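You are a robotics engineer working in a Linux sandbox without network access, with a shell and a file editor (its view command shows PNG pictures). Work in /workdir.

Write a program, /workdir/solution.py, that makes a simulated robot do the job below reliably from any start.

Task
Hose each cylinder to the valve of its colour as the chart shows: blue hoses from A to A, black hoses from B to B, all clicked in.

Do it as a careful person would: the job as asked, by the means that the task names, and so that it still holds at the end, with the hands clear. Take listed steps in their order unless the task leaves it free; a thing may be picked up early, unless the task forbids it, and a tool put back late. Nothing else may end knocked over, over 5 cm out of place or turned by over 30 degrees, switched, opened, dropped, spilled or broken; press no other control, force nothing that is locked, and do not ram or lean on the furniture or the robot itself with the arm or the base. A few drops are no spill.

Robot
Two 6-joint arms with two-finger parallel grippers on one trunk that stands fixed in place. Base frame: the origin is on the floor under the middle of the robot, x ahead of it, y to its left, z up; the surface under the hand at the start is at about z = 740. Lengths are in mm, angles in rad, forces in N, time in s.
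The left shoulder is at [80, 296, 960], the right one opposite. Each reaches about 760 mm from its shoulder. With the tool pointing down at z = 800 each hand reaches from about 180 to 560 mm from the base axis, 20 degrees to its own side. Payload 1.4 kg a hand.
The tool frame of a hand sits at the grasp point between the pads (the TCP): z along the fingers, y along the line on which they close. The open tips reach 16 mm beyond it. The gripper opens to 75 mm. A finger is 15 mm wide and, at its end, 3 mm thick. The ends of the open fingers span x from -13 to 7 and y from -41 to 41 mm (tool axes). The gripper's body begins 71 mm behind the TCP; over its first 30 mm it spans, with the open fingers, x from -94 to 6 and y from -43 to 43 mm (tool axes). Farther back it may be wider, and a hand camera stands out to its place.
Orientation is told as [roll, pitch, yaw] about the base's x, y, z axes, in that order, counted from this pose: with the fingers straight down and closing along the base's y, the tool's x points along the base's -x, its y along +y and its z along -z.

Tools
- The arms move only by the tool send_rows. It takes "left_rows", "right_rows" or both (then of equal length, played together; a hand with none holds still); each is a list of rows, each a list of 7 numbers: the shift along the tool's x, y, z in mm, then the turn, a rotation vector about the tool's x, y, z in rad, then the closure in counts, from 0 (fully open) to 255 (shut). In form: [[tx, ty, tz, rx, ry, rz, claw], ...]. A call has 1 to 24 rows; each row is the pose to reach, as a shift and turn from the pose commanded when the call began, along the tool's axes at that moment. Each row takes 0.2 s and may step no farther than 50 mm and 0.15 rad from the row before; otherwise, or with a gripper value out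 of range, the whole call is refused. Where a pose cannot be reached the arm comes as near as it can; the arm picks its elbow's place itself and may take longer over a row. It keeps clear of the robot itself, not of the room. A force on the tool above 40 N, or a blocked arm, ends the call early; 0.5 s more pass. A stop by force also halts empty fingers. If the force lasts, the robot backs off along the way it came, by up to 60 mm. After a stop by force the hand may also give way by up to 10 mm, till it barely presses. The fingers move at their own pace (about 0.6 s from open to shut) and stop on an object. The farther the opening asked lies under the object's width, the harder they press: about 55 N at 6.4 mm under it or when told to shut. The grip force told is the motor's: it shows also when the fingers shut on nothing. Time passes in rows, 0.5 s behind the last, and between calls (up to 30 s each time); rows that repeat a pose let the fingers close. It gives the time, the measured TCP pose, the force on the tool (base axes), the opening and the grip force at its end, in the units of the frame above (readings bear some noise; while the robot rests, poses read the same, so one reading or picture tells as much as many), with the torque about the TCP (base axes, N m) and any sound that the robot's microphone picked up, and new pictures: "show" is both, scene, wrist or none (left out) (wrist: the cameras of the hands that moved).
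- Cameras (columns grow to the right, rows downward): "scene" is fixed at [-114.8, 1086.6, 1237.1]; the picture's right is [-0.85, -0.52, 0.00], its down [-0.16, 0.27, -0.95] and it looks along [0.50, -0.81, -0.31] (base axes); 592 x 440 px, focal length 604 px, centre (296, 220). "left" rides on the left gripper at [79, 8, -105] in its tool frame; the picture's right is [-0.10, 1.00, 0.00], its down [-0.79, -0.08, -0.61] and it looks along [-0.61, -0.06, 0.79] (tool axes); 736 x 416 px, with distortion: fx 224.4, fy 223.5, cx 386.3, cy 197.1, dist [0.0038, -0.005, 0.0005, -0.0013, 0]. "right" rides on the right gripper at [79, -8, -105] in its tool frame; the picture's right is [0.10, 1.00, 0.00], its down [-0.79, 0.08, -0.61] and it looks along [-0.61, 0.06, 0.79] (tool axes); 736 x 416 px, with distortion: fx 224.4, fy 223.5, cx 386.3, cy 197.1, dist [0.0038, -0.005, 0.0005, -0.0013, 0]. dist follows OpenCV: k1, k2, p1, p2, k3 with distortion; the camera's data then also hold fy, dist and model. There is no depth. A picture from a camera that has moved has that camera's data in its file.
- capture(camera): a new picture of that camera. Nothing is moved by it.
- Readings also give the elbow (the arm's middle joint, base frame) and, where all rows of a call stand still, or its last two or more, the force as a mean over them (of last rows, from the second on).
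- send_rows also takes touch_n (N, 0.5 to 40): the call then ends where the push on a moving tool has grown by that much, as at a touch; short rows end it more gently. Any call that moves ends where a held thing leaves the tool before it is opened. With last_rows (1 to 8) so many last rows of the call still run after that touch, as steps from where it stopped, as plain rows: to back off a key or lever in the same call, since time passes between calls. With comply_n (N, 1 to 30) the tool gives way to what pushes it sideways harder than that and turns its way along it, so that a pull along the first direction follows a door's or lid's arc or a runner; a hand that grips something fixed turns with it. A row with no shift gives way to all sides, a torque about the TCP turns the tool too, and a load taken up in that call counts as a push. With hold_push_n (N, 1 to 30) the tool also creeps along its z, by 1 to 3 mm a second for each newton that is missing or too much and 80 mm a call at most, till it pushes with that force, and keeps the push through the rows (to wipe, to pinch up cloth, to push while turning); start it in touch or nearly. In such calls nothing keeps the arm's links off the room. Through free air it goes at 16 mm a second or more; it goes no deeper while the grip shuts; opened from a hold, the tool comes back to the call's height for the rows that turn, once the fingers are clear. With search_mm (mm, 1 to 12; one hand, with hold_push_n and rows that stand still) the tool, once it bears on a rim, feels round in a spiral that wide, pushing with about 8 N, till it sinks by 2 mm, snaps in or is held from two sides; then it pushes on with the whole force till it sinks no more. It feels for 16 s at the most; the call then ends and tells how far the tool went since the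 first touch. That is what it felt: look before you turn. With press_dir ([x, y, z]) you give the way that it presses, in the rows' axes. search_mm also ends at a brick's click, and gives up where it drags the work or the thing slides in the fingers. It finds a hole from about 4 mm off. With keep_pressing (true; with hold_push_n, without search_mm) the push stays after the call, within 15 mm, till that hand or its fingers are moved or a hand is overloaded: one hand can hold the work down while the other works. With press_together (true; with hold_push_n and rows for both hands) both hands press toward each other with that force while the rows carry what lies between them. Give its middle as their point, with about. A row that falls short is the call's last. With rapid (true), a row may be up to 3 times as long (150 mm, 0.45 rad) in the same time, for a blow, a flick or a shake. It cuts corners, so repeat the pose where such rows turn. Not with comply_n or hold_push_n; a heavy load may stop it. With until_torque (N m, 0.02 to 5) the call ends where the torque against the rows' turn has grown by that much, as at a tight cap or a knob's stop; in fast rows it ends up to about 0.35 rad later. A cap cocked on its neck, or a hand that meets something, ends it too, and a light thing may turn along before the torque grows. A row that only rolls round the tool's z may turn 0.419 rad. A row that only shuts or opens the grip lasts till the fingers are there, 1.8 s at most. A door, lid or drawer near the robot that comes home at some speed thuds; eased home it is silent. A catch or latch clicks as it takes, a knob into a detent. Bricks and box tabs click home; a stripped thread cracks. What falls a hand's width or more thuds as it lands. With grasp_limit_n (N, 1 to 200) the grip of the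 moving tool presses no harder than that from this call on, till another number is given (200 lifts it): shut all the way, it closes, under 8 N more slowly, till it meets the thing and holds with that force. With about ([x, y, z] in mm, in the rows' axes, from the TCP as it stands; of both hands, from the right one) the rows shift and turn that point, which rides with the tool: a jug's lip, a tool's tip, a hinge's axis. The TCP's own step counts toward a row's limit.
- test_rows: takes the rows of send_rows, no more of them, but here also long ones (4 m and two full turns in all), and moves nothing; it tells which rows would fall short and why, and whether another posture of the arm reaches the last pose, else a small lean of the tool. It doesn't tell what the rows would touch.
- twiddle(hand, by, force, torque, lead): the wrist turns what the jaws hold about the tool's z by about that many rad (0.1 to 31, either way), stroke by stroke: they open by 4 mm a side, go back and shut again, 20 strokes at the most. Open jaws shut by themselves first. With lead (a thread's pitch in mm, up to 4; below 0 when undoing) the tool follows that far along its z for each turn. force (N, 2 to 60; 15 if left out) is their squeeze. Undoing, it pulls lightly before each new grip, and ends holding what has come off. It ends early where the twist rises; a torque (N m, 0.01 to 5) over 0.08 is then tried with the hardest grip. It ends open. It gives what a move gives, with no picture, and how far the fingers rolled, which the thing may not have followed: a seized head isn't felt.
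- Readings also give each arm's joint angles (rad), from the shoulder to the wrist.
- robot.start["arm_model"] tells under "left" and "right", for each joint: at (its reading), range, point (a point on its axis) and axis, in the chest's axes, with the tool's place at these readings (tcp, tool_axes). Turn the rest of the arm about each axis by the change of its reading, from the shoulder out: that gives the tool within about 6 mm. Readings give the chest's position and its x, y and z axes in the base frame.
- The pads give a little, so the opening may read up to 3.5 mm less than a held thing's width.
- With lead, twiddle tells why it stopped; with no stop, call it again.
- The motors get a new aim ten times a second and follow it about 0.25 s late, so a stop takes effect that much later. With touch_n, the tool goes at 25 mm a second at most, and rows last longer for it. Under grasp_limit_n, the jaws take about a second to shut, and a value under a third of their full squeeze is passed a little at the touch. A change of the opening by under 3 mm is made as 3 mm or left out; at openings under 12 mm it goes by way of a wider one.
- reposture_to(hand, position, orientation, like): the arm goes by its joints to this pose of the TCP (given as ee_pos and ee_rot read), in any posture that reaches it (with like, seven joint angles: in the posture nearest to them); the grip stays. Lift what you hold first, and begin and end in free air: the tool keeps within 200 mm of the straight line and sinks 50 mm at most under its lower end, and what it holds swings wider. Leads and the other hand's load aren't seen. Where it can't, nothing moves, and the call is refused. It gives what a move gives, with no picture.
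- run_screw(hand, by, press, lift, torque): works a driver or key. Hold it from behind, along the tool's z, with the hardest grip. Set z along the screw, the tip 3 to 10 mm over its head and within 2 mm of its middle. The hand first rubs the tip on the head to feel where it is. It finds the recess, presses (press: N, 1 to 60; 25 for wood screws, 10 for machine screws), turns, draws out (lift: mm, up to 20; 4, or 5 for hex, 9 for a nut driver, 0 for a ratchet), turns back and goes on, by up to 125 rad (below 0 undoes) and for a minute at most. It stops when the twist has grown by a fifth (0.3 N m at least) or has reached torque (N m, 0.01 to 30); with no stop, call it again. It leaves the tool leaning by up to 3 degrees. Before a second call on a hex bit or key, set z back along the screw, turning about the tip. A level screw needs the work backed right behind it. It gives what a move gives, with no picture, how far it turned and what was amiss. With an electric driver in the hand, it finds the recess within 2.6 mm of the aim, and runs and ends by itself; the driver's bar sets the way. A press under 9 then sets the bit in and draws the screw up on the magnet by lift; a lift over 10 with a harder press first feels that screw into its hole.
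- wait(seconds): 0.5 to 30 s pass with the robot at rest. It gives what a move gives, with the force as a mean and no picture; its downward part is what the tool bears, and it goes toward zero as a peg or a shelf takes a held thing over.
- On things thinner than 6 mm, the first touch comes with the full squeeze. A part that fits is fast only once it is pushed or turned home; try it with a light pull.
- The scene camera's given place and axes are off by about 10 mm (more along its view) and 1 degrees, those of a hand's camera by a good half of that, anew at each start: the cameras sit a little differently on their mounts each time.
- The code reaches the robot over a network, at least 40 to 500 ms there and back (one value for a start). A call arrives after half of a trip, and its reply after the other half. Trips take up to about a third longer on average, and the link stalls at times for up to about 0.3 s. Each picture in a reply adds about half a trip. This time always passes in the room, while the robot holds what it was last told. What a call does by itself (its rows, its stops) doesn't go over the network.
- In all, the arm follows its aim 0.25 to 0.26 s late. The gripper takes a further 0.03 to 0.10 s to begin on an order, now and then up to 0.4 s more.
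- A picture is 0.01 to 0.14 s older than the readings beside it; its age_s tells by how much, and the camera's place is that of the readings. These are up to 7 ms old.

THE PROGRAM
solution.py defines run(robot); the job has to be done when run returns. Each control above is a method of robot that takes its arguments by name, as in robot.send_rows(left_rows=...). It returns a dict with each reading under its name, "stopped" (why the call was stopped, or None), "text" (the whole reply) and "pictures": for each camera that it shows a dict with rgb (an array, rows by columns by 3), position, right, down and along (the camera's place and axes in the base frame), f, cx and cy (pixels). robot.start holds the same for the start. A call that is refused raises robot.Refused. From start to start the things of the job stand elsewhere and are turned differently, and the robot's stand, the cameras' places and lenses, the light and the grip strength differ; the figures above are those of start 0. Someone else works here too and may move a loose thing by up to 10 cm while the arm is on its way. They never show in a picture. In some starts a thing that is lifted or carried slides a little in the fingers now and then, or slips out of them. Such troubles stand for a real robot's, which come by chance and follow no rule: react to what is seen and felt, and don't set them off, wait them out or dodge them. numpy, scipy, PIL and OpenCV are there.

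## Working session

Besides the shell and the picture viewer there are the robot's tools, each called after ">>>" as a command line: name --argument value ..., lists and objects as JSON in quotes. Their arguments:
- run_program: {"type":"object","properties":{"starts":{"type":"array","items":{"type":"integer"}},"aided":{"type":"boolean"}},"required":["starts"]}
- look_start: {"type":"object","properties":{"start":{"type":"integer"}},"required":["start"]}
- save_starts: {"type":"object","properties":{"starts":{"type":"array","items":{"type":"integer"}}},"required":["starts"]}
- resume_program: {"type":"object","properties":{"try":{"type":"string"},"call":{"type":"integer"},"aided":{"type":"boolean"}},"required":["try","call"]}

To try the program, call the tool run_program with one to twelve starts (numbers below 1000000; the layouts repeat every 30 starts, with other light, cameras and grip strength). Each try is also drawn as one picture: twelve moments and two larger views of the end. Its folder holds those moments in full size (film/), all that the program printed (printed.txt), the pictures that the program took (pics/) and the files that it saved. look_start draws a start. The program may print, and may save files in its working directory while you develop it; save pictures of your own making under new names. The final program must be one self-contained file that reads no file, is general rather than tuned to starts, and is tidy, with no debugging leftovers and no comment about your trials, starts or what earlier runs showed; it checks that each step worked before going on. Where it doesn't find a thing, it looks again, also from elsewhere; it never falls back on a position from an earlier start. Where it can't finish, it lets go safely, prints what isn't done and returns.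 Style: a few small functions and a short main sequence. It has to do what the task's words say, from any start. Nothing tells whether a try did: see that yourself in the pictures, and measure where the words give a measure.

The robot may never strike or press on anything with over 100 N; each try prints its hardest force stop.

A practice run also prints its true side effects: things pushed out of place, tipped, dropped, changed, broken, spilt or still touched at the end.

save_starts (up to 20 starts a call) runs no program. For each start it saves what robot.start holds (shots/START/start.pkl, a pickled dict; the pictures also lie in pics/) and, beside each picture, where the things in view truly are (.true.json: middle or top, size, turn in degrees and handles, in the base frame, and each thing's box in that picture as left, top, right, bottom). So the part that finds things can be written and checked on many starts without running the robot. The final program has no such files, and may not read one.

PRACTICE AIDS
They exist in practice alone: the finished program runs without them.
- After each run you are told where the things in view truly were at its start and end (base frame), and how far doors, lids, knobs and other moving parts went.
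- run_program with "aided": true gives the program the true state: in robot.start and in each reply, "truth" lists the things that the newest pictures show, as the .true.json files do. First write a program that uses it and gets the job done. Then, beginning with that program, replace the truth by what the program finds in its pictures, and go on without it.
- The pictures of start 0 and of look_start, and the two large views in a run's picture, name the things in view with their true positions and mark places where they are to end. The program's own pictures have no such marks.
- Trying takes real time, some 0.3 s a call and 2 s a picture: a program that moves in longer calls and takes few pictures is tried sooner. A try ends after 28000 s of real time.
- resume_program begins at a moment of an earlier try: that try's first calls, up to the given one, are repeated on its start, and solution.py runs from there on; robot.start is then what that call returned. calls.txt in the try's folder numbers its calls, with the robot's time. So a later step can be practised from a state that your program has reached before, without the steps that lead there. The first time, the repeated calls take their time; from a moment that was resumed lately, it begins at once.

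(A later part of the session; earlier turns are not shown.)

```bash
cd /workdir/dev; cat g_take.py; cat f_fetch.py
```

```text
# ---------------------------------------------------------------- getting both ends into the hands

TAKE_SLANT = np.radians(59)  # at less slant the gripper's body would push the hose away
TAKE_DEPTH, HELD_DEPTH = 7.0, 10.0  # a standing plug gives way a little toward the fingertips
STANDING_TILT = np.radians(11)  # the hose draws the free plug's top at least so far toward the holding hand


def standing_spot(arm, plate):
    """Where the free plug of the held hose is to stand, so that both legs are just in front of the plate."""
    farther = arm.sign * arm.grip.bend
    return np.array([max(plate.place[0] - 165 + 30 * farther, 250 + 20 * farther), 0, TABLE_Z])


def stand(arm, plate):
    """Stands the free plug of the held hose on its nipple; tells about where it is."""
    s, side, spot = arm.sign, -arm.sign * arm.grip.bend, standing_spot(arm, plate)

    def holding(y, z):
        return aim(spot + [62 * side, s * y, z], -s * np.pi / 2, arm.grip.slant)
    height = max(arm.tool[2, 3] - TABLE_Z, 200)
    if s * arm.tool[1, 3] > 150:
        arm.travel(arm.near(holding(300 + max(0, s * plate.place[1]), height), plate.boxes), plate.boxes, 25)
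    if height > 250:
        arm.travel(arm.near(holding(30, height), plate.boxes, 0), plate.boxes, 25)
    arm.travel(arm.near(holding(30, 165), plate.boxes, 0), plate.boxes, 15)
    arm.robot.wait(seconds=1.5)
    arm.move(holding(30, 90), holding(50, 60), step=8)
    return spot


def find_standing(arm, plate, colour, spot):
    """Measures the plug that stands near a spot from three sides."""
    arm.open(75)
    views = []
    for yaw in (-0.55, 0.55, 0):
        T = shift(spot) @ turn(2, yaw - arm.sign * np.pi / 2) @ aim([-75, 0, 125], 0, 0.3)
        arm.travel(arm.near(T, plate.boxes, 8), plate.boxes)
        keep('look',st=state(plate),side=arm.side,what='stand',spot=spot) #dbg
        views.append(arm.view())
    maps = [materials(view, colour) for view in views]
    found = find_plugs(views, maps, spot, 75, 0.6, np.radians([7, 15, 25, 35]),
                       arm.sign * np.pi / 2 + np.array([-1.5, 1.6]))
    dbg('  standing', [(round(f[0], 2), f[1][:3, 3].round().tolist()) for f in found[:3]]); tell(arm.robot, colour)

    def lifted(plug):
        return plug[2, 3] - plug_at(0, 0, 0, np.arccos(np.clip(-plug[2, 0], -1, 1)))[2, 3]

    def prior(plug):
        more = arm.sign * plug[1, 0] - STANDING_TILT
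        return [lifted(plug) / 1.2, more / (0.1 if more > 0 else 0.01)]
    for _, plug in found[:1]:
        plug = refine_plug(views, maps, refine_plug(views, maps, plug, prior, 40), prior, 40)
        sight = plug[:3, 3] - views[-1].T[:3, 3]
        dbg('  lifted', lifted(plug))
        if abs(lifted(plug)) < 12 and norm((plug - arm.other.tool)[:2, 3]) > 40:
            return shift(-sight / sight[2] * lifted(plug)) @ plug
    arm.other.grip.bend *= -1
    raise Mishap("the free plug was not seen standing")


def take(arm, plate, colour, spot):
    """Grips the standing plug from the side; where room is short, the closing fingers right it a little."""
    plug = find_standing(arm, plate, colour, spot)
    middle, (righting, roll) = apply(plug, [-24, 0, 0]), choices(np.arange(-8, 9) * 0.025, np.arange(0, 6.28, 0.05))
    plugs = shift(middle) @ turn(1, righting) @ shift(-middle) @ plug
    at = grasp(plugs, TAKE_SLANT, TAKE_DEPTH, roll=roll)
    poses = np.stack([at @ shift(15, 0, -35), at], 1)
    in_hoses = np.maximum(-arm.room(poses, plate.boxes).min(1), 0)
    cost = 100 * norm(at[:, :2, 1] - [arm.sign, 0]) + 3 * in_hoses + abs(righting / 0.04) ** 3
    best = arm.best_of(poses, cost, plate.solid, 2)
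    if best is None:
        raise Mishap("the free plug is out of reach")
    before, at = poses[best]
    arm.open(32)
    arm.travel(before, plate.boxes, 25)
    arm.settle(before, 1.5)
    arm.move(at, step=8)
    arm.settle(at, 1.5, 2)
    plug = inv(arm.tool) @ plugs[best]
    arm.open(0)
    dbg('take', arm.side, (arm.tool @ plug)[:3, 3].round(1), 'axis', (arm.tool @ plug)[:3, 0], 'miss', untwist(inv(at) @ arm.tool).round(2), righting[best].round(3), arm.width)
    if not 11.3 < arm.width < 16.5:
        let_go(arm)
        raise Mishap("the fingers missed the free plug")
    arm.grip = Grip(plug, arm.other.grip.bend)


def let_go(arm):
    arm.grip = None
    arm.open(28)
    arm.move(arm.tool @ shift(0, 0, -25), shift(60 * UP) @ arm.tool @ shift(0, 0, -25), step=15)


def put_down(arm, plate):
    """Stands the held hose on the table and lets it sink over like a gate, so that it is not kinked."""
    spot = shift(standing_spot(arm, plate)[0] - 62 * arm.sign * arm.grip.bend, arm.sign * 350, TABLE_Z) @ turn(2, -arm.sign * np.pi / 2)
    arm.travel(arm.near(spot @ holding_at(arm.grip, 0, [0, 0, 140]), plate.boxes, 0), plate.boxes, 20)
    arm.move(*(spot @ holding_at(arm.grip, tilt, [40 * tilt, 0, 12 + 30 * np.cos(tilt)]) for tilt in np.linspace(0, 1.57, 7)), step=12)
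    let_go(arm)


# ---------------------------------------------------------------- fetching a hose from the table

PICK_SLANT = np.radians(56)
# The way of a hand that lays down a hose held by its bend, as mm toward the plugs and up: the legs stay taut.
LAYING = ((0, 200), (210, 200), (190, 175), (110, 155), (45, 110), (12, 55), (0, 10))


class NoHose(Mishap):
    """Both hands have searched the table in vain."""


class Grip:
    """A plug between the fingers: its pose in the tool frame, and the side to which its hose bends."""

    def __init__(self, plug, bend):
        plug[1, 3] = 0
        self.plug, self.first, self.bend, self.fits = plug, plug, bend, 0

    @property
    def slant(self):
        """The angle between the plug and the fingers."""
        return np.arctan2(self.plug[0, 0], self.plug[2, 0])

    def check(self, arm, view):
        """Corrects the plug's place by its outline, unless a hose hides it."""
        side = unit(np.cross(self.first[:3, 0], (self.first - arm.eye())[:3, 3]))
        fits = outline_fits(view, arm.tool @ self.first, arm.tool[:3, :3] @ side, arm.width)
        if fits.max() > 0.31:
            self.fits = self.fits / 2 + fits - 0.01 * abs(np.arange(len(fits))[:, None] / 4 - 10)
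            along, across = np.array(np.unravel_index(self.fits.argmax(), fits.shape)) / 4 - [10, 4]
            self.plug = shift(across * side) @ self.first @ shift(along, 0, 0)
        self.quality='q%.2f%s'%(fits.max(),(inv(self.first)@self.plug)[:2,3].round(1)) #dbg


def grasp(plug, slant, depth, along=-24.0, roll=0.0):
    """Tool pose(s) with the camera on the nipple's side and the plug's axis so deep past the TCP."""
    return plug @ turn(0, roll) @ shift(along, 0, 0) @ aim([0, 0, 0], np.pi, slant - np.pi / 2) @ shift(0, 0, -depth)


def heading_of(plug):
    return np.arctan2(plug[1, 0], plug[0, 0])


def level(heading):
    return np.stack([np.cos(heading), np.sin(heading), 0 * heading], -1)


def trace_hose(view, tube, plug, steps=44):
    """Follows a lying hose from its plug round the bend: points 7 mm apart, and its heading at each."""
    turns = np.arange(-4, 5) * 0.09
    points, headings = apply(plug, [[[COLLAR, 0, -3.5]]]), np.full((1, 1), heading_of(plug) + np.pi)
    scores = np.zeros(1)
    for k in range(steps):
        ahead = headings[:, -1:] + turns
        spots = points[:, -1:] + 7 * level(ahead)
        gain = scores[:, None] + view.sample(spots, tube) - (1.5 if 14 <= k < 34 else 8) * turns ** 2
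        old, new = np.unravel_index(np.argsort(-gain, None)[:400], gain.shape)
        points, headings = np.c_["1", points[old], spots[old, new, None]], np.c_[headings[old], ahead[old, new]]
        scores = gain[old, new]
    return points[0], headings[0]


class Look:
    """A picture of the table with its lying plugs of one colour, and maps of such hose and of bare mat."""

    def __init__(self, view, colour, centre, half):
        maps, disc = materials(view, colour), cv2.getStructuringElement(cv2.MORPH_ELLIPSE, (13, 13))
        on_mat = ramp(cv2.morphologyEx(maps[..., MAT], cv2.MORPH_CLOSE, disc), 0.8, 1)
        line = ramp(cv2.morphologyEx(np.log(blur(view.rgb[..., 1], 0.8) + 4), cv2.MORPH_BLACKHAT, disc), 0.08, 0.33)
        self.view, self.bare = view, np.minimum(maps[..., MAT], 1 - line)
        self.tube = blur(maps[..., TUBE] if colour == "blue" else np.maximum(line, maps[..., TUBE]) * on_mat, 1.0)
        found = find_plugs([view], [maps], centre, half, 0.6)[:10]
        self.plugs = [refine_plug([view], [maps], plug, flat_on_table) for _, plug in found]
        self.hoses = []

    def clutter(self, plug):
        """Square millimetres of other things where the fingers come down beside a plug."""
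        across = np.outer([-1, 1], np.arange(12, 21, 2))
        return 4 * ramp(1 - beside(self.view, self.bare, plug, *choices(np.arange(-60, -19, 2), across)), 0.4, 0.8).sum()


class Lying:
    """A hose on the table, traced in a picture from one of its plugs."""

    def __init__(self, look, plug):
        view, self.look, self.plug, self.clutter = look.view, look, plug, look.clutter(plug)
        self.points, self.headings = trace_hose(view, look.tube, plug)
        turned = self.headings[32] - self.headings[0]
        self.bend, self.seen = np.sign(turned), view.sample(self.points, look.tube) > 0.35
        self.whole = abs(turned) > 1.0 and self.seen[:33].mean() > 0.8
        self.neat = self.whole and 1.9 < abs(turned) < 3.45 and abs(self.headings[14] - self.headings[0]) < 1.1
        gaps = np.outer([-1, 1], 5 + norm(plug[:3, 3] - view.T[:3, 3]) / 50 + np.array([0, 4, 8])).reshape(6, 1, 1)
        self.alone = view.sample(self.points + gaps * level(self.headings + np.pi / 2), look.bare).min(0) > 0.35
        self.crossed = (~self.alone).sum() > 3
        self.cost = plug[0, 3] + 2 * min(self.clutter, 100) + 300 * (1 - self.alone.mean()) + 150 * (not self.neat)

    def crosses(self, other):
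        """Whether its trace cuts that of another hose."""
        gaps = norm(self.points[:, None] - other.points)
        cuts = (gaps < 5) & (abs(np.sin(self.headings[:, None] - other.headings)) > 0.4) & self.seen[:, None] & other.seen
        return other.whole and cuts.any() and (gaps.min(1) < 15).mean() < 0.6

    def shared(self):
        """Which of its points lie on the traces of more than two plugs: there two hoses look like one."""
        return sum((norm(self.points[:, None] - other.points).min(1) < 9) & other.whole for other in self.look.hoses) > 2


def pick_poses(plug):
    """Poses to look at a lying plug closely, to hover over it and to grip it."""
    return np.stack([grasp(plug @ shift(back, 0, up), PICK_SLANT, 16.5, -19) for back, up in ((-55, 22), (0, 22), (0, 0))], -3)


def pick_room(arm, plate, plug):
    return arm.room(pick_poses(plug), plate.boxes[1:]).min(-1)


def pick(arm, plate, colour, hose):
    """Takes a lying plug after a close look at it."""
    close = pick_poses(hose.plug)[0]
    arm.open(23)
    arm.travel(arm.near(shift(50 * UP) @ close, plate.boxes, 5), plate.boxes)
    arm.move(close)
    look = Look(arm.view(), colour, apply(hose.plug, [-34, 0, 0]), 20)
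    plug = min(look.plugs, key=lambda plug: norm(plug[:3, 3] - hose.plug[:3, 3]), default=None)
    if plug is None or plug[:3, 0] @ hose.plug[:3, 0] < 0.8 or pick_room(arm, plate, plug) < 2:
        raise Mishap("the plug was not where it had been seen")
    _, over, down = pick_poses(plug)
    arm.move(over)
    arm.settle(over, 1.0)
    arm.move(shift(-5 * UP) @ down, step=8)
    arm.open(0)
    miss = (arm.tool - down)[:3, 3]
    dbg('pick', arm.side, plug[:3, 3].round(), 'clutter %.0f %.0f' % (hose.clutter, look.clutter(plug)), 'miss', miss.round(1), arm.width, arm.force)
    if not (11.6 < arm.width < 15.5 and miss[2] < 1.5):
        raise Mishap("the fingers missed the lying plug")
    arm.grip = Grip(inv(down) @ plug, hose.bend)
    arm.move(*(arm.near(shift(z * UP) @ down, plate.boxes, 5) for z in (60, 170)), step=15)


def free_places(arm, plate, looks, bend):
    """Poses for the plug of a hose to be laid anew: on bare mat and easy to pick, the best first."""
    x, y, heading = choices(np.arange(210, 380, 30), np.arange(60, 400, 40), (1.5, 1.8, 2.1))
    plugs = plug_at(x, arm.sign * y, -arm.sign * heading, np.pi / 2)
    along, across = choices(np.arange(-215, 36, 5), np.arange(-30, 96, 5))
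    area = apply(plugs, np.c_[along, -bend * across, 0 * along - 5])
    taken = np.max([look.view.sample(area, look.bare) for look in looks], 0) < 0.5
    room = np.min([pick_room(arm, plate, plugs @ turn(2, off)) for off in (-0.3, 0.3)], 0)
    cost = taken @ np.where(along > -90, 3, 1) + 10 * np.maximum(15 - room, 0) + abs(y - 250) / 4
    return plugs[np.argsort(cost)[:12]]


def at_rest(plug, bend):
    """Points and headings, as in a trace, of a hose that lies in its natural U from this plug."""
    headings = heading_of(plug) + np.pi + bend * np.pi * ramp(np.arange(33), 17, 31)
    return apply(plug, [COLLAR + 7, 0, 0]) + 7 * np.cumsum(level(headings), 0), headings


def plan_drag(arm, plate, looks, hose, tried):
    """Poses to pinch a lying hose, to carry it hanging to a free place and to draw it out there; None if out of reach."""
    k, flip, lean = choices(np.arange(2, 32), (0, np.pi), np.arange(-3, 7) * 0.15)

    def pinching(points, headings):
        return aim(np.c_[points[k, :2], TABLE_Z + 16 * np.cos(lean) + 3 * abs(np.sin(lean))], headings[k] + flip, lean)
    pinch, crowded = pinching(hose.points, hose.headings), ~(hose.alone[k - 1] & hose.alone[k] & hose.alone[k + 1])
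    cost = 4 * abs(k - 24) + 20 * abs(lean) + 100 * crowded + 70 * hose.shared()[k] + 300 * ~hose.seen[k]
    cost += 100 * failures(hose.points[k], tried)
    for place in free_places(arm, plate, looks, hose.bend):
        down = pinching(*at_rest(place, hose.bend))
        way = [shift(out * place[:3, 0] + up * UP) @ down for out, up in LAYING]
        best = arm.best_of(np.stack([shift(12 * UP) @ pinch, shift(40 * UP) @ pinch, *way], 1), cost, plate.boxes, 4)
        if best is not None and cost[best] < 300:
            return pinch[best], [T[best] for T in way]
    return None


def drag(arm, plate, pinch, way):
    """Lays a hose anew."""
    arm.open(25)
    arm.travel(shift(40 * UP) @ pinch, plate.boxes)
    arm.move(shift(15 * UP) @ pinch)
    arm.settle(shift(15 * UP) @ pinch, 1.0)
    arm.move(shift(-2.5 * UP) @ pinch, step=6)
    arm.settle(pinch, 4.0, 2)
    arm.open(0)
    dbg('pinch', arm.side, pinch[:3, 3].round(), (arm.tool - pinch)[:3, 3].round(1), arm.width, arm.force, 'to', way[-1][:3, 3].round())
    if arm.width < 2.5:
        raise Mishap("the fingers missed the hose")
    arm.move(shift(40 * UP) @ pinch, step=15)
    for T in way[:2]:
        arm.travel(T, plate.boxes, 22)
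    arm.robot.wait(seconds=1.0)
    arm.move(*way[2:], step=14)
    arm.open(25)
    arm.move(arm.near(shift(50 * UP) @ arm.tool, plate.boxes, 5))


def failures(points, tried):
    """How often the fingers have already gone to these points."""
    return sum(norm((points - spot)[..., :2]) < 12 for spot in tried)


def survey(arm, plate, colour, looks, x, y, lean):
    """Adds a look at the table from over a spot; tells the hoses that show in it."""
    arm.travel(arm.near(aim([x, y, 950], arm.heading([x, y]) / 2, lean), plate.boxes), plate.boxes)
    look = Look(arm.view(), colour, arm.tool[:3, 3] + [100, 0, 0], 280)
    look.hoses = [Lying(look, plug) for plug in look.plugs]
    looks.append(look)
    for h in look.hoses: dbg('  plug', h.plug[:3, 3].round(), round(np.degrees(heading_of(h.plug))), 'clutter %.0f seen %.2f alone %.2f turn %.0f' % (h.clutter, h.seen.mean(), h.alone.mean(), np.degrees(h.headings[32] - h.headings[0])), h.neat, 'X' * int(h.crossed), 'room %.0f' % pick_room(arm, plate, h.plug))
    return look.hoses


def fetch(plate, colour, tried, fussy=True):
    """Ends with a hose of this colour hanging from one hand by a plug, or laid anew where that can be done."""
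    own = plate.arms[colour != "blue"]
    for arm in (own, own.other):
        s, looks, hoses = arm.sign, [], []
        y = plate.place[1] * 0.6 + s * 320
        park(arm.other, plate)
        arm.open(75)
        for k, spot in enumerate(((260, y, 0), (370, y, 0), (470, y, 0.25), (260, s * 80, 0), (330, y + s * 170, 0.1),
                                  (500, y - s * 90, 0.5), (490, y + s * 100, 0.45), (260, y + s * 90, -0.25))):
            hoses = sorted(hoses + survey(arm, plate, colour, looks, *spot), key=lambda hose: hose.cost)
            for hose in hoses:
                crossed = hose.crossed or any(map(hose.crosses, hoses))
                if ((hose.neat or hose.whole and len(tried) > 3 or not fussy) and hose.clutter < 30
                        and (not crossed or k > 2 or k > 1 and len(tried) > 1)
                        and not failures(hose.plug[:3, 3], tried) and pick_room(arm, plate, hose.plug) > 8):
                    tried.append(hose.plug[:3, 3])
                    return pick(arm, plate, colour, hose)
            for hose in hoses if k > 1 else ():
                poses = (hose.whole or not fussy and hose.seen[:10].all()) and plan_drag(arm, plate, looks, hose, tried)
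                if poses:
                    tried.append(poses[0][:3, 3])
                    return drag(arm, plate, *poses)
    if fussy:
        return fetch(plate, colour, tried, False)
    raise NoHose("no " + colour + " hose was found within reach")
```

```bash
cd /workdir/dev; cat a_geom.py b_kin.py c_arm.py
```

```text
import re
from contextlib import suppress
from itertools import permutations

import cv2
import numpy as np
from scipy.spatial.transform import Rotation

UP = np.array([0.0, 0.0, 1.0])
DOWN = np.diag([-1.0, 1.0, -1.0, 1.0])


# ---------------------------------------------------------------- geometry

def unit(v):
    v = np.asarray(v, float)
    return v / np.maximum(np.linalg.norm(v, axis=-1, keepdims=True), 1e-9)


def norm(v):
    return np.linalg.norm(v, axis=-1)


def pose(R=np.eye(3), p=(0, 0, 0)):
    """Homogeneous transform(s) from rotation matrices and positions."""
    R, p = np.asarray(R, float), np.asarray(p, float)
    T = np.zeros(np.broadcast_shapes(R.shape[:-2], p.shape[:-1]) + (4, 4))
    T[..., :3, :3], T[..., :3, 3], T[..., 3, 3] = R, p, 1
    return T


def shift(*p):
    return pose(p=p if len(p) == 3 else p[0])


def turn(axis, angle):
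    """Rotation(s) about the x, y or z axis (0, 1, 2)."""
    angle = np.asarray(angle, float)
    T = pose(p=np.zeros(angle.shape + (3,)))
    i, j = (axis + 1) % 3, (axis + 2) % 3
    T[..., i, i] = T[..., j, j] = np.cos(angle)
    T[..., j, i], T[..., i, j] = np.sin(angle), -np.sin(angle)
    return T


def twist(v):
    """Transform from a shift v[:3] and a rotation vector v[3:]."""
    return pose(cv2.Rodrigues(np.array(v[3:6], float))[0], v[:3])


def untwist(T):
    return np.r_[T[:3, 3], Rotation.from_matrix(T[:3, :3]).as_rotvec()]


def inv(T):
    return np.linalg.inv(T)


def apply(T, points):
    return np.asarray(points, float) @ np.swapaxes(T[..., :3, :3], -1, -2) + (
        T[..., None, :3, 3] if T.ndim > 2 else T[:3, 3])


def aim(p, yaw=0.0, lean=0.0):
    """Tool at p, its camera behind it as seen along yaw, the fingers leaning forward by lean."""
    return shift(p) @ turn(2, yaw) @ turn(1, -np.asarray(lean)) @ DOWN


def between(A, B, step=40.0, angle=0.12):
    """Poses on the straight way from A (left out) to B."""
    d = untwist(inv(A) @ B)
    n = int(max(norm(d[:3]) / step, norm(d[3:]) / angle)) + 1
    return [A @ twist(d * k / n) for k in range(1, n + 1)]


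def choices(*values):
    """All combinations of the values, as one array for each."""
    return [g.ravel() for g in np.meshgrid(*values)]


def fit(residual, x, rounds=6, soft=2.0, eps=1e-4):
    """Robust Gauss-Newton; the residuals are in standard deviations."""
    x = np.array(x, float)
    for _ in range(rounds):
        r = residual(x)
        J = np.stack([(residual(x + eps * e) - r) / eps for e in np.eye(len(x))], 1)
        w = np.ones(len(r))
        for _ in range(4):
            d = np.linalg.lstsq(J * w[:, None], -r * w, rcond=None)[0]
            w = (1 + ((r + J @ d) / soft) ** 2) ** -0.5
        x += d
        if np.abs(J @ d).max() < 0.02:
            break
    return x


class View:
    """A picture and the pose T of its camera."""

    def __init__(self, picture, T):
        self.rgb, self.T = picture["rgb"].astype(np.float32), T
        self.K = np.array([[picture["f"], 0, picture["cx"] - 0.5],
                           [0, picture.get("fy", picture["f"]), picture["cy"] - 0.5], [0, 0, 1]])
        self.dist = np.array(picture.get("dist", np.zeros(5)), float)
        self.size = np.array(self.rgb.shape[1::-1])

    def pixel(self, c):
        """Pixels of points given in the camera's axes."""
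        x, y = np.moveaxis(c[..., :2] / np.maximum(c[..., 2:], 1e-3), -1, 0)
        r2 = np.minimum(x * x + y * y, 5.0)
        k1, k2, p1, p2, k3 = self.dist
        g = 1 + r2 * (k1 + r2 * (k2 + r2 * k3))
        u = x * g + 2 * p1 * x * y + p2 * (r2 + 2 * x * x)
        v = y * g + 2 * p2 * x * y + p1 * (r2 + 2 * y * y)
        return np.stack([u, v], -1) * np.diag(self.K)[:2] + self.K[:2, 2]

    def project(self, points, T=None):
        return self.pixel(apply(inv(self.T if T is None else T), points))

    def inside(self, px, rim=0):
        return ((px >= rim) & (px <= self.size - 1 - rim)).all(-1)

    def rays(self, px):
        n = cv2.undistortPoints(np.array(px, float).reshape(-1, 1, 2), self.K, self.dist)[:, 0]
        return unit(np.c_[n, np.ones(len(n))] @ self.T[:3, :3].T)

    def hit(self, px, z):
        d = self.rays(px)
        return self.T[:3, 3] + d * (z - self.T[2, 3]) / d[:, 2:]

    def sample(self, points, image=None):
        return sample(self.rgb if image is None else image, self.project(points))


def blur(image, sigma):
    return cv2.GaussianBlur(image, (0, 0), sigma)


def sample(image, px):
    """Bilinear values of an image at an array of pixels; zero outside it."""
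    flat = np.clip(px, -9, 9999).reshape(-1, 2).astype(np.float32)
    grid = np.resize(flat, (-(-len(flat) // 1024), 1024, 2))
    out = cv2.remap(image, grid, None, cv2.INTER_LINEAR).reshape((-1,) + image.shape[2:])
    return out[:len(flat)].reshape(px.shape[:-1] + image.shape[2:])


# ---------------------------------------------------------------- kinematics

SHOULDER_OUT, UPPER_ARM, FOREARM, WRIST = 20.0, 264.0, 252.24, 74.0
FLANGE = shift(-44.0, 0, -166.3) @ DOWN
STIFFNESS = np.array([80, 80, 80, 10, 10, 10]) * 1000.0  # of the joints, N mm per rad
LIMITS = np.array([[-2.5, 2.5], [-1.53, 2.05], [-1.5, 1.24], [-2.86, 0.2], [-1.53, 1.53], [-2.05, 2.05]])


def frames(base, q):
    """Frames at the shoulder, the elbow, the two wrist joints and the tool."""
    q = np.moveaxis(np.asarray(q, float), -1, 0)
    shoulder = shift(base) @ turn(2, q[0]) @ shift(SHOULDER_OUT, 0, 0) @ turn(1, q[1])
    elbow = shoulder @ shift(0, 0, UPPER_ARM) @ turn(1, q[2])
    wrist = elbow @ shift(FOREARM, 0, 0) @ turn(1, q[3])
    hand = wrist @ shift(0, 0, -WRIST) @ turn(0, q[4]) @ turn(2, q[5])
    return shoulder, elbow, wrist, hand, hand @ FLANGE


def joints(base, T):
    """Joint angles for tool pose(s); the farther out of reach, the more the elbow comes out beyond its limit."""
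    hand = shift(-base) @ T @ inv(FLANGE)
    heading = np.arctan2(hand[..., 1, 3], hand[..., 0, 3])
    M = turn(2, -heading) @ hand
    pitch = np.arctan2(M[..., 0, 2], M[..., 2, 2])
    r = M[..., 0, 3] - SHOULDER_OUT + WRIST * np.sin(pitch)
    z = M[..., 2, 3] + WRIST * np.cos(pitch)
    stretch = (r * r + z * z - UPPER_ARM ** 2 - FOREARM ** 2) / (2 * UPPER_ARM * FOREARM)
    bend = np.arccos(np.clip(stretch, -1, 1))
    lift = np.arctan2(r, z) - np.arctan2(FOREARM * np.sin(bend), UPPER_ARM + FOREARM * np.cos(bend))
    elbow = bend - np.pi / 2
    return np.stack([heading, lift, elbow - 2 * np.maximum(stretch - 1, 0), pitch - lift - elbow,
                     -np.arcsin(np.clip(M[..., 1, 2], -1, 1)), np.arctan2(M[..., 1, 0], M[..., 1, 1])], -1)


def shaken(q, strokes):
    """Joint angles that swing about q, less and less, and end there: that shakes the friction out.

    A straight arm would read the swings as a great force, so it swings less."""
    swings = np.linspace(0.010, 0.003, strokes) * (-1) ** np.arange(strokes)
    return q + np.r_[swings, 0][:, None] * np.clip((q[2] + np.pi / 2) / 0.6, 0.3, 1)


def slack(q):
    """How far the joint nearest to a limit is from it."""
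    return np.minimum(q - LIMITS[:, 0], LIMITS[:, 1] - q).min(-1)


# Balls (x, y, z, radius) that cover an arm, in the frames of the elbow, the wrist and the tool.
ELBOW_BALLS = np.array([[115, 0, 0, 48], [185, 0, 0, 48]])
WRIST_BALLS = np.array([[0, 0, 0, 48], [0, 0, -70, 35], [36, 0, -70, 35], [73, 0, -70, 35]])
TOOL_BALLS = np.array([[-44, 0, -166, 35], [-44, 0, -120, 38], [-75, 30, -85, 20], [-75, -30, -85, 20],
                       [-15, 30, -85, 20], [-15, -30, -85, 20], [-85, 40, -62, 8], [-85, -40, -62, 8],
                       [-20, 0, -35, 26], [0, 0, 0, 14], [45, 0, -122, 10], [90, 0, -116, 18]])
RADII = np.r_[ELBOW_BALLS, WRIST_BALLS, TOOL_BALLS][:, 3]


class Box:
    """An obstacle between two corners, which are given in the frame T."""

    def __init__(self, low, high, T=np.eye(4)):
        self.low, self.high, self.into = low, high, inv(T)

    def gap(self, points):
        c = apply(self.into, points)
        return norm(c - np.clip(c, self.low, self.high))


TRUNK = [Box([-500, -500, 700], [157, 500, 930]), Box([20, 250, 900], [125, 345, 1010]), Box([20, -345, 900], [125, -250, 1010])]


class Mishap(Exception):
    """A step did not work."""


class Arm:
    """One arm; poses are true ones, as far as the calibration knows them."""

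    def __init__(self, robot, side):
        self.robot, self.side, self.other = robot, side, None
        self.sign = 1 if side == "left" else -1
        self.base = np.array(robot.start["arm_model"][side]["point"][0]) * [1, 1, 0] + robot.start["chest position"]
        self.error = np.zeros(12)  # six joint offsets, then the camera's shift and turn on its mount
        self.claw, self.grip = 0, None
        self.note(robot.start)
        self.command = self.read
        picture = robot.start["pictures"][side]
        axes = Rotation.from_matrix(np.transpose([picture[k] for k in ("right", "down", "along")]))
        self.mount = inv(self.read) @ pose(axes.as_matrix(), picture["position"])

    def note(self, reply):
        self.reply = reply
        axes = Rotation.from_euler("xyz", reply[self.side + "_ee_rot"]).as_matrix()
        self.read = pose(axes, reply[self.side + "_ee_pos"]) @ DOWN
        self.q = joints(self.base, self.read)
        self.width = reply[self.side + "_grip_width"]
        self.force = np.array(reply[self.side + "_wrist_force"])

    def tool_at(self, q, error=None):
        error = self.error if error is None else error
        return frames(self.base, q + error[:6])[-1]

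    def eye(self, error=None):
        """The camera's pose in the tool frame."""
        return twist((self.error if error is None else error)[6:]) @ self.mount

    @property
    def tool(self):
        return self.tool_at(self.q)

    def joints_for(self, T):
        return joints(self.base, T) - self.error[:6]

    def as_read(self, T):
        return frames(self.base, np.clip(self.joints_for(T), *LIMITS.T))[-1]

    def aims(self, T, tip, force):
        """What the soft joints have to be told so that they hold pose(s) T while the tip exerts a force."""
        q = self.joints_for(T)
        work = (self.tool_at(q[..., None, :] + 1e-4 * np.eye(7, 6)) @ tip)[..., :3, 3] @ force
        return q + (work[..., :6] - work[..., 6:]) / 1e-4 / STIFFNESS

    def heading(self, p):
        return np.arctan2(p[1] - self.base[1], p[0] - self.base[0])

    def balls(self, T):
        elbow, wrist = frames(self.base, np.clip(joints(self.base, T), *LIMITS.T))[1:3]
        return np.concatenate([apply(elbow, ELBOW_BALLS[:, :3]), apply(wrist, WRIST_BALLS[:, :3]), apply(T, TOOL_BALLS[:, :3])], -2)

    def room(self, T, boxes=(), other=None):
        """Millimetres left at pose(s) T to the other arm, the trunk and the boxes; a joint limit counts alike."""
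        mine, theirs = self.balls(T), self.other.balls(self.other.tool if other is None else other)
        gaps = [(norm(mine[..., None, :] - theirs) - RADII).min(-1)]
        gaps += [box.gap(mine) for box in (*TRUNK, *boxes)]
        return np.minimum((np.min(gaps, 0) - RADII).min(-1), 200 * slack(self.joints_for(T)))

    def view(self):
        return View(self.robot.capture(camera=self.side)["pictures"][self.side], self.tool @ self.eye())

    def line(self, *goals, step=40.0, angle=0.12):
        poses = [self.command]
        for T in goals:
            poses += between(poses[-1], self.as_read(T), step, angle)
        return poses[1:] + poses[-1:]

    def move(self, *goals, step=40.0):
        """Straight moves through the goals."""
        drive({self: self.line(*goals, step=step)})

    def arc(self, stops):
        """Poses through the stops along which all joints turn evenly."""
        q = np.clip(self.joints_for(np.array(stops)), *LIMITS.T)
        return self.tool_at(np.concatenate([np.linspace(a, b, int(abs(b - a).max() * 150) + 2) for a, b in zip(q, q[1:])]))

    def stay(self):
        """A move that is cut short leaves the commanded pose in doubt; this sets it to what the arm reads."""
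        position, orientation, like = (self.reply[self.side + name] for name in ("_ee_pos", "_ee_rot", "_joint angles"))
        self.command = self.read
        with suppress(self.robot.Refused):
            self.robot.reposture_to(hand=self.side, position=position, orientation=orientation, like=like)
            dbg('  stay', self.side) #dbg

    def travel(self, goal, boxes, step=35.0):
        """Goes to a far pose, over the top where the direct way has too little room."""
        start, best = self.tool, None
        enough = min(25, *self.room(np.array([start, goal]), boxes) - 3)
        for a, b in ((0, 0), (50, 0), (0, 50), (50, 50), (110, 50), (50, 110), (110, 110), (170, 110), (110, 170)):
            path = self.arc([start, shift(0, 0, a) @ start, shift(0, 0, b) @ goal, goal])
            room = min(self.room(path[::4], boxes).min(), enough)
            if best is None or room > best[0]:
                best = room, path
        if best[0] < enough: dbg('TIGHT travel', self.side, best[0], enough)
        poses = [self.command]
        for T in self.as_read(best[1]):
            d = untwist(inv(poses[-1]) @ T)
            if norm(d[:3]) > step or norm(d[3:]) > step / 300:
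                poses.append(T)
        drive({self: poses[1:] + [self.as_read(goal)] * 2})

    def best_of(self, poses, cost, boxes, least=10):
        """Index of the cheapest pose that has room, or None; each row of poses has to have room as a whole."""
        room = self.room(poses, boxes).reshape(len(poses), -1).min(1)
        cost = np.where(room > least, cost - np.minimum(room, least + 25), np.inf)
        return cost.argmin() if np.isfinite(cost.min()) else None

    def near(self, T, boxes, least=15):
        """The pose nearest to T that has room."""
        x, y, z, lean, roll = choices(*[(0, -30, 30, -60, 60, -100, 100)] * 2, (0, -25, 25, -50, 50), (0, -0.2, 0.2), (0, -0.2, 0.2))
        poses = shift(np.c_[x, y, z]) @ T @ turn(1, lean) @ turn(0, roll)
        best = self.best_of(poses, 2 * norm(np.c_[x, y, z, 200 * lean, 250 * roll]), boxes, least)
        if best is None:
            raise Mishap("the " + self.side + " hand has no room where it has to go")
        return poses[best]

    def settle(self, goal, within=0.7, tries=4):
        """Takes out what the soft joints leave between the goal and the tool."""
        for _ in range(tries):
            miss = untwist(inv(self.tool) @ goal)
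            if norm(miss[:3]) < within and norm(miss[3:]) < 0.02:
                break
            target = self.command @ twist(miss)
            drive({self: [target] * 2})

    def creep(self, goal):
        """Goes in short steps; where something holds the hand back, it gives way again. Tells whether it got there."""
        steps = len(between(self.command, self.as_read(goal), 11, 0.11))
        way = np.linspace(joints(self.base, self.command), joints(self.base, self.as_read(goal)), steps + 1)
        poses = frames(self.base, way)[-1]
        lags = [] #dbg
        for last, T in zip(poses, poses[1:]):
            drive({self: [T]})
            lags.append('%.0f/%.0f' % (norm((self.read - T)[:3, 3]), self.force[2])) #dbg
            if norm((self.read - T)[:3, 3]) > 20 or self.force[2] < -7.5:
                drive({self: [last]})
                dbg('  held', self.side, *lags)
                return False
        if max(int(l.split('/')[0]) for l in lags) > 11: dbg('  crept', self.side, *lags)
        return True

    def open(self, width):
        self.claw = int(np.clip(round(255 * (1 - width / 75)), 0, 255))
        drive({self: [self.command] * 2})


def drive(plan, pressing=False):
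    """Plays each arm's poses, as the readings count them."""
    plan = {arm: [T for A, B in zip([arm.command, *poses], poses) for T in between(A, B, 48, 0.145)]
            for arm, poses in plan.items()}
    length, arm = max(map(len, plan.values())), next(iter(plan))
    robot, both = arm.robot, (arm, arm.other)
    for start in range(0, length, 24):
        part = {arm: [poses[k * len(poses) // length] for k in range(start, min(start + 24, length))]
                for arm, poses in plan.items()}
        rows = {arm.side + "_rows": [[*map(float, untwist(inv(arm.command) @ T)), arm.claw] for T in poses]
                for arm, poses in part.items()}
        try:
            reply = robot.send_rows(**rows)
        except robot.Refused as refusal:
            raise Mishap("a move was refused: " + str(refusal))
        cut = reply["stopped"] or "out of reach" in reply["text"]
        for arm in both:
            arm.note(reply)
            if reply["stopped"] or cut and arm in part:
                arm.stay()
            elif arm in part:
                arm.command = part[arm][-1]
        for arm in both:
            if arm.grip and arm.width < 9:
                arm.grip = None
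                raise Mishap("a plug slipped out of the " + arm.side + " hand")
        if reply["stopped"] and not pressing:
            raise Mishap("a move was stopped: " + reply["stopped"])
        if cut:
            return


def make_arms(robot):
    left, right = Arm(robot, "left"), Arm(robot, "right")
    left.other, right.other = right, left
    return left, right
```

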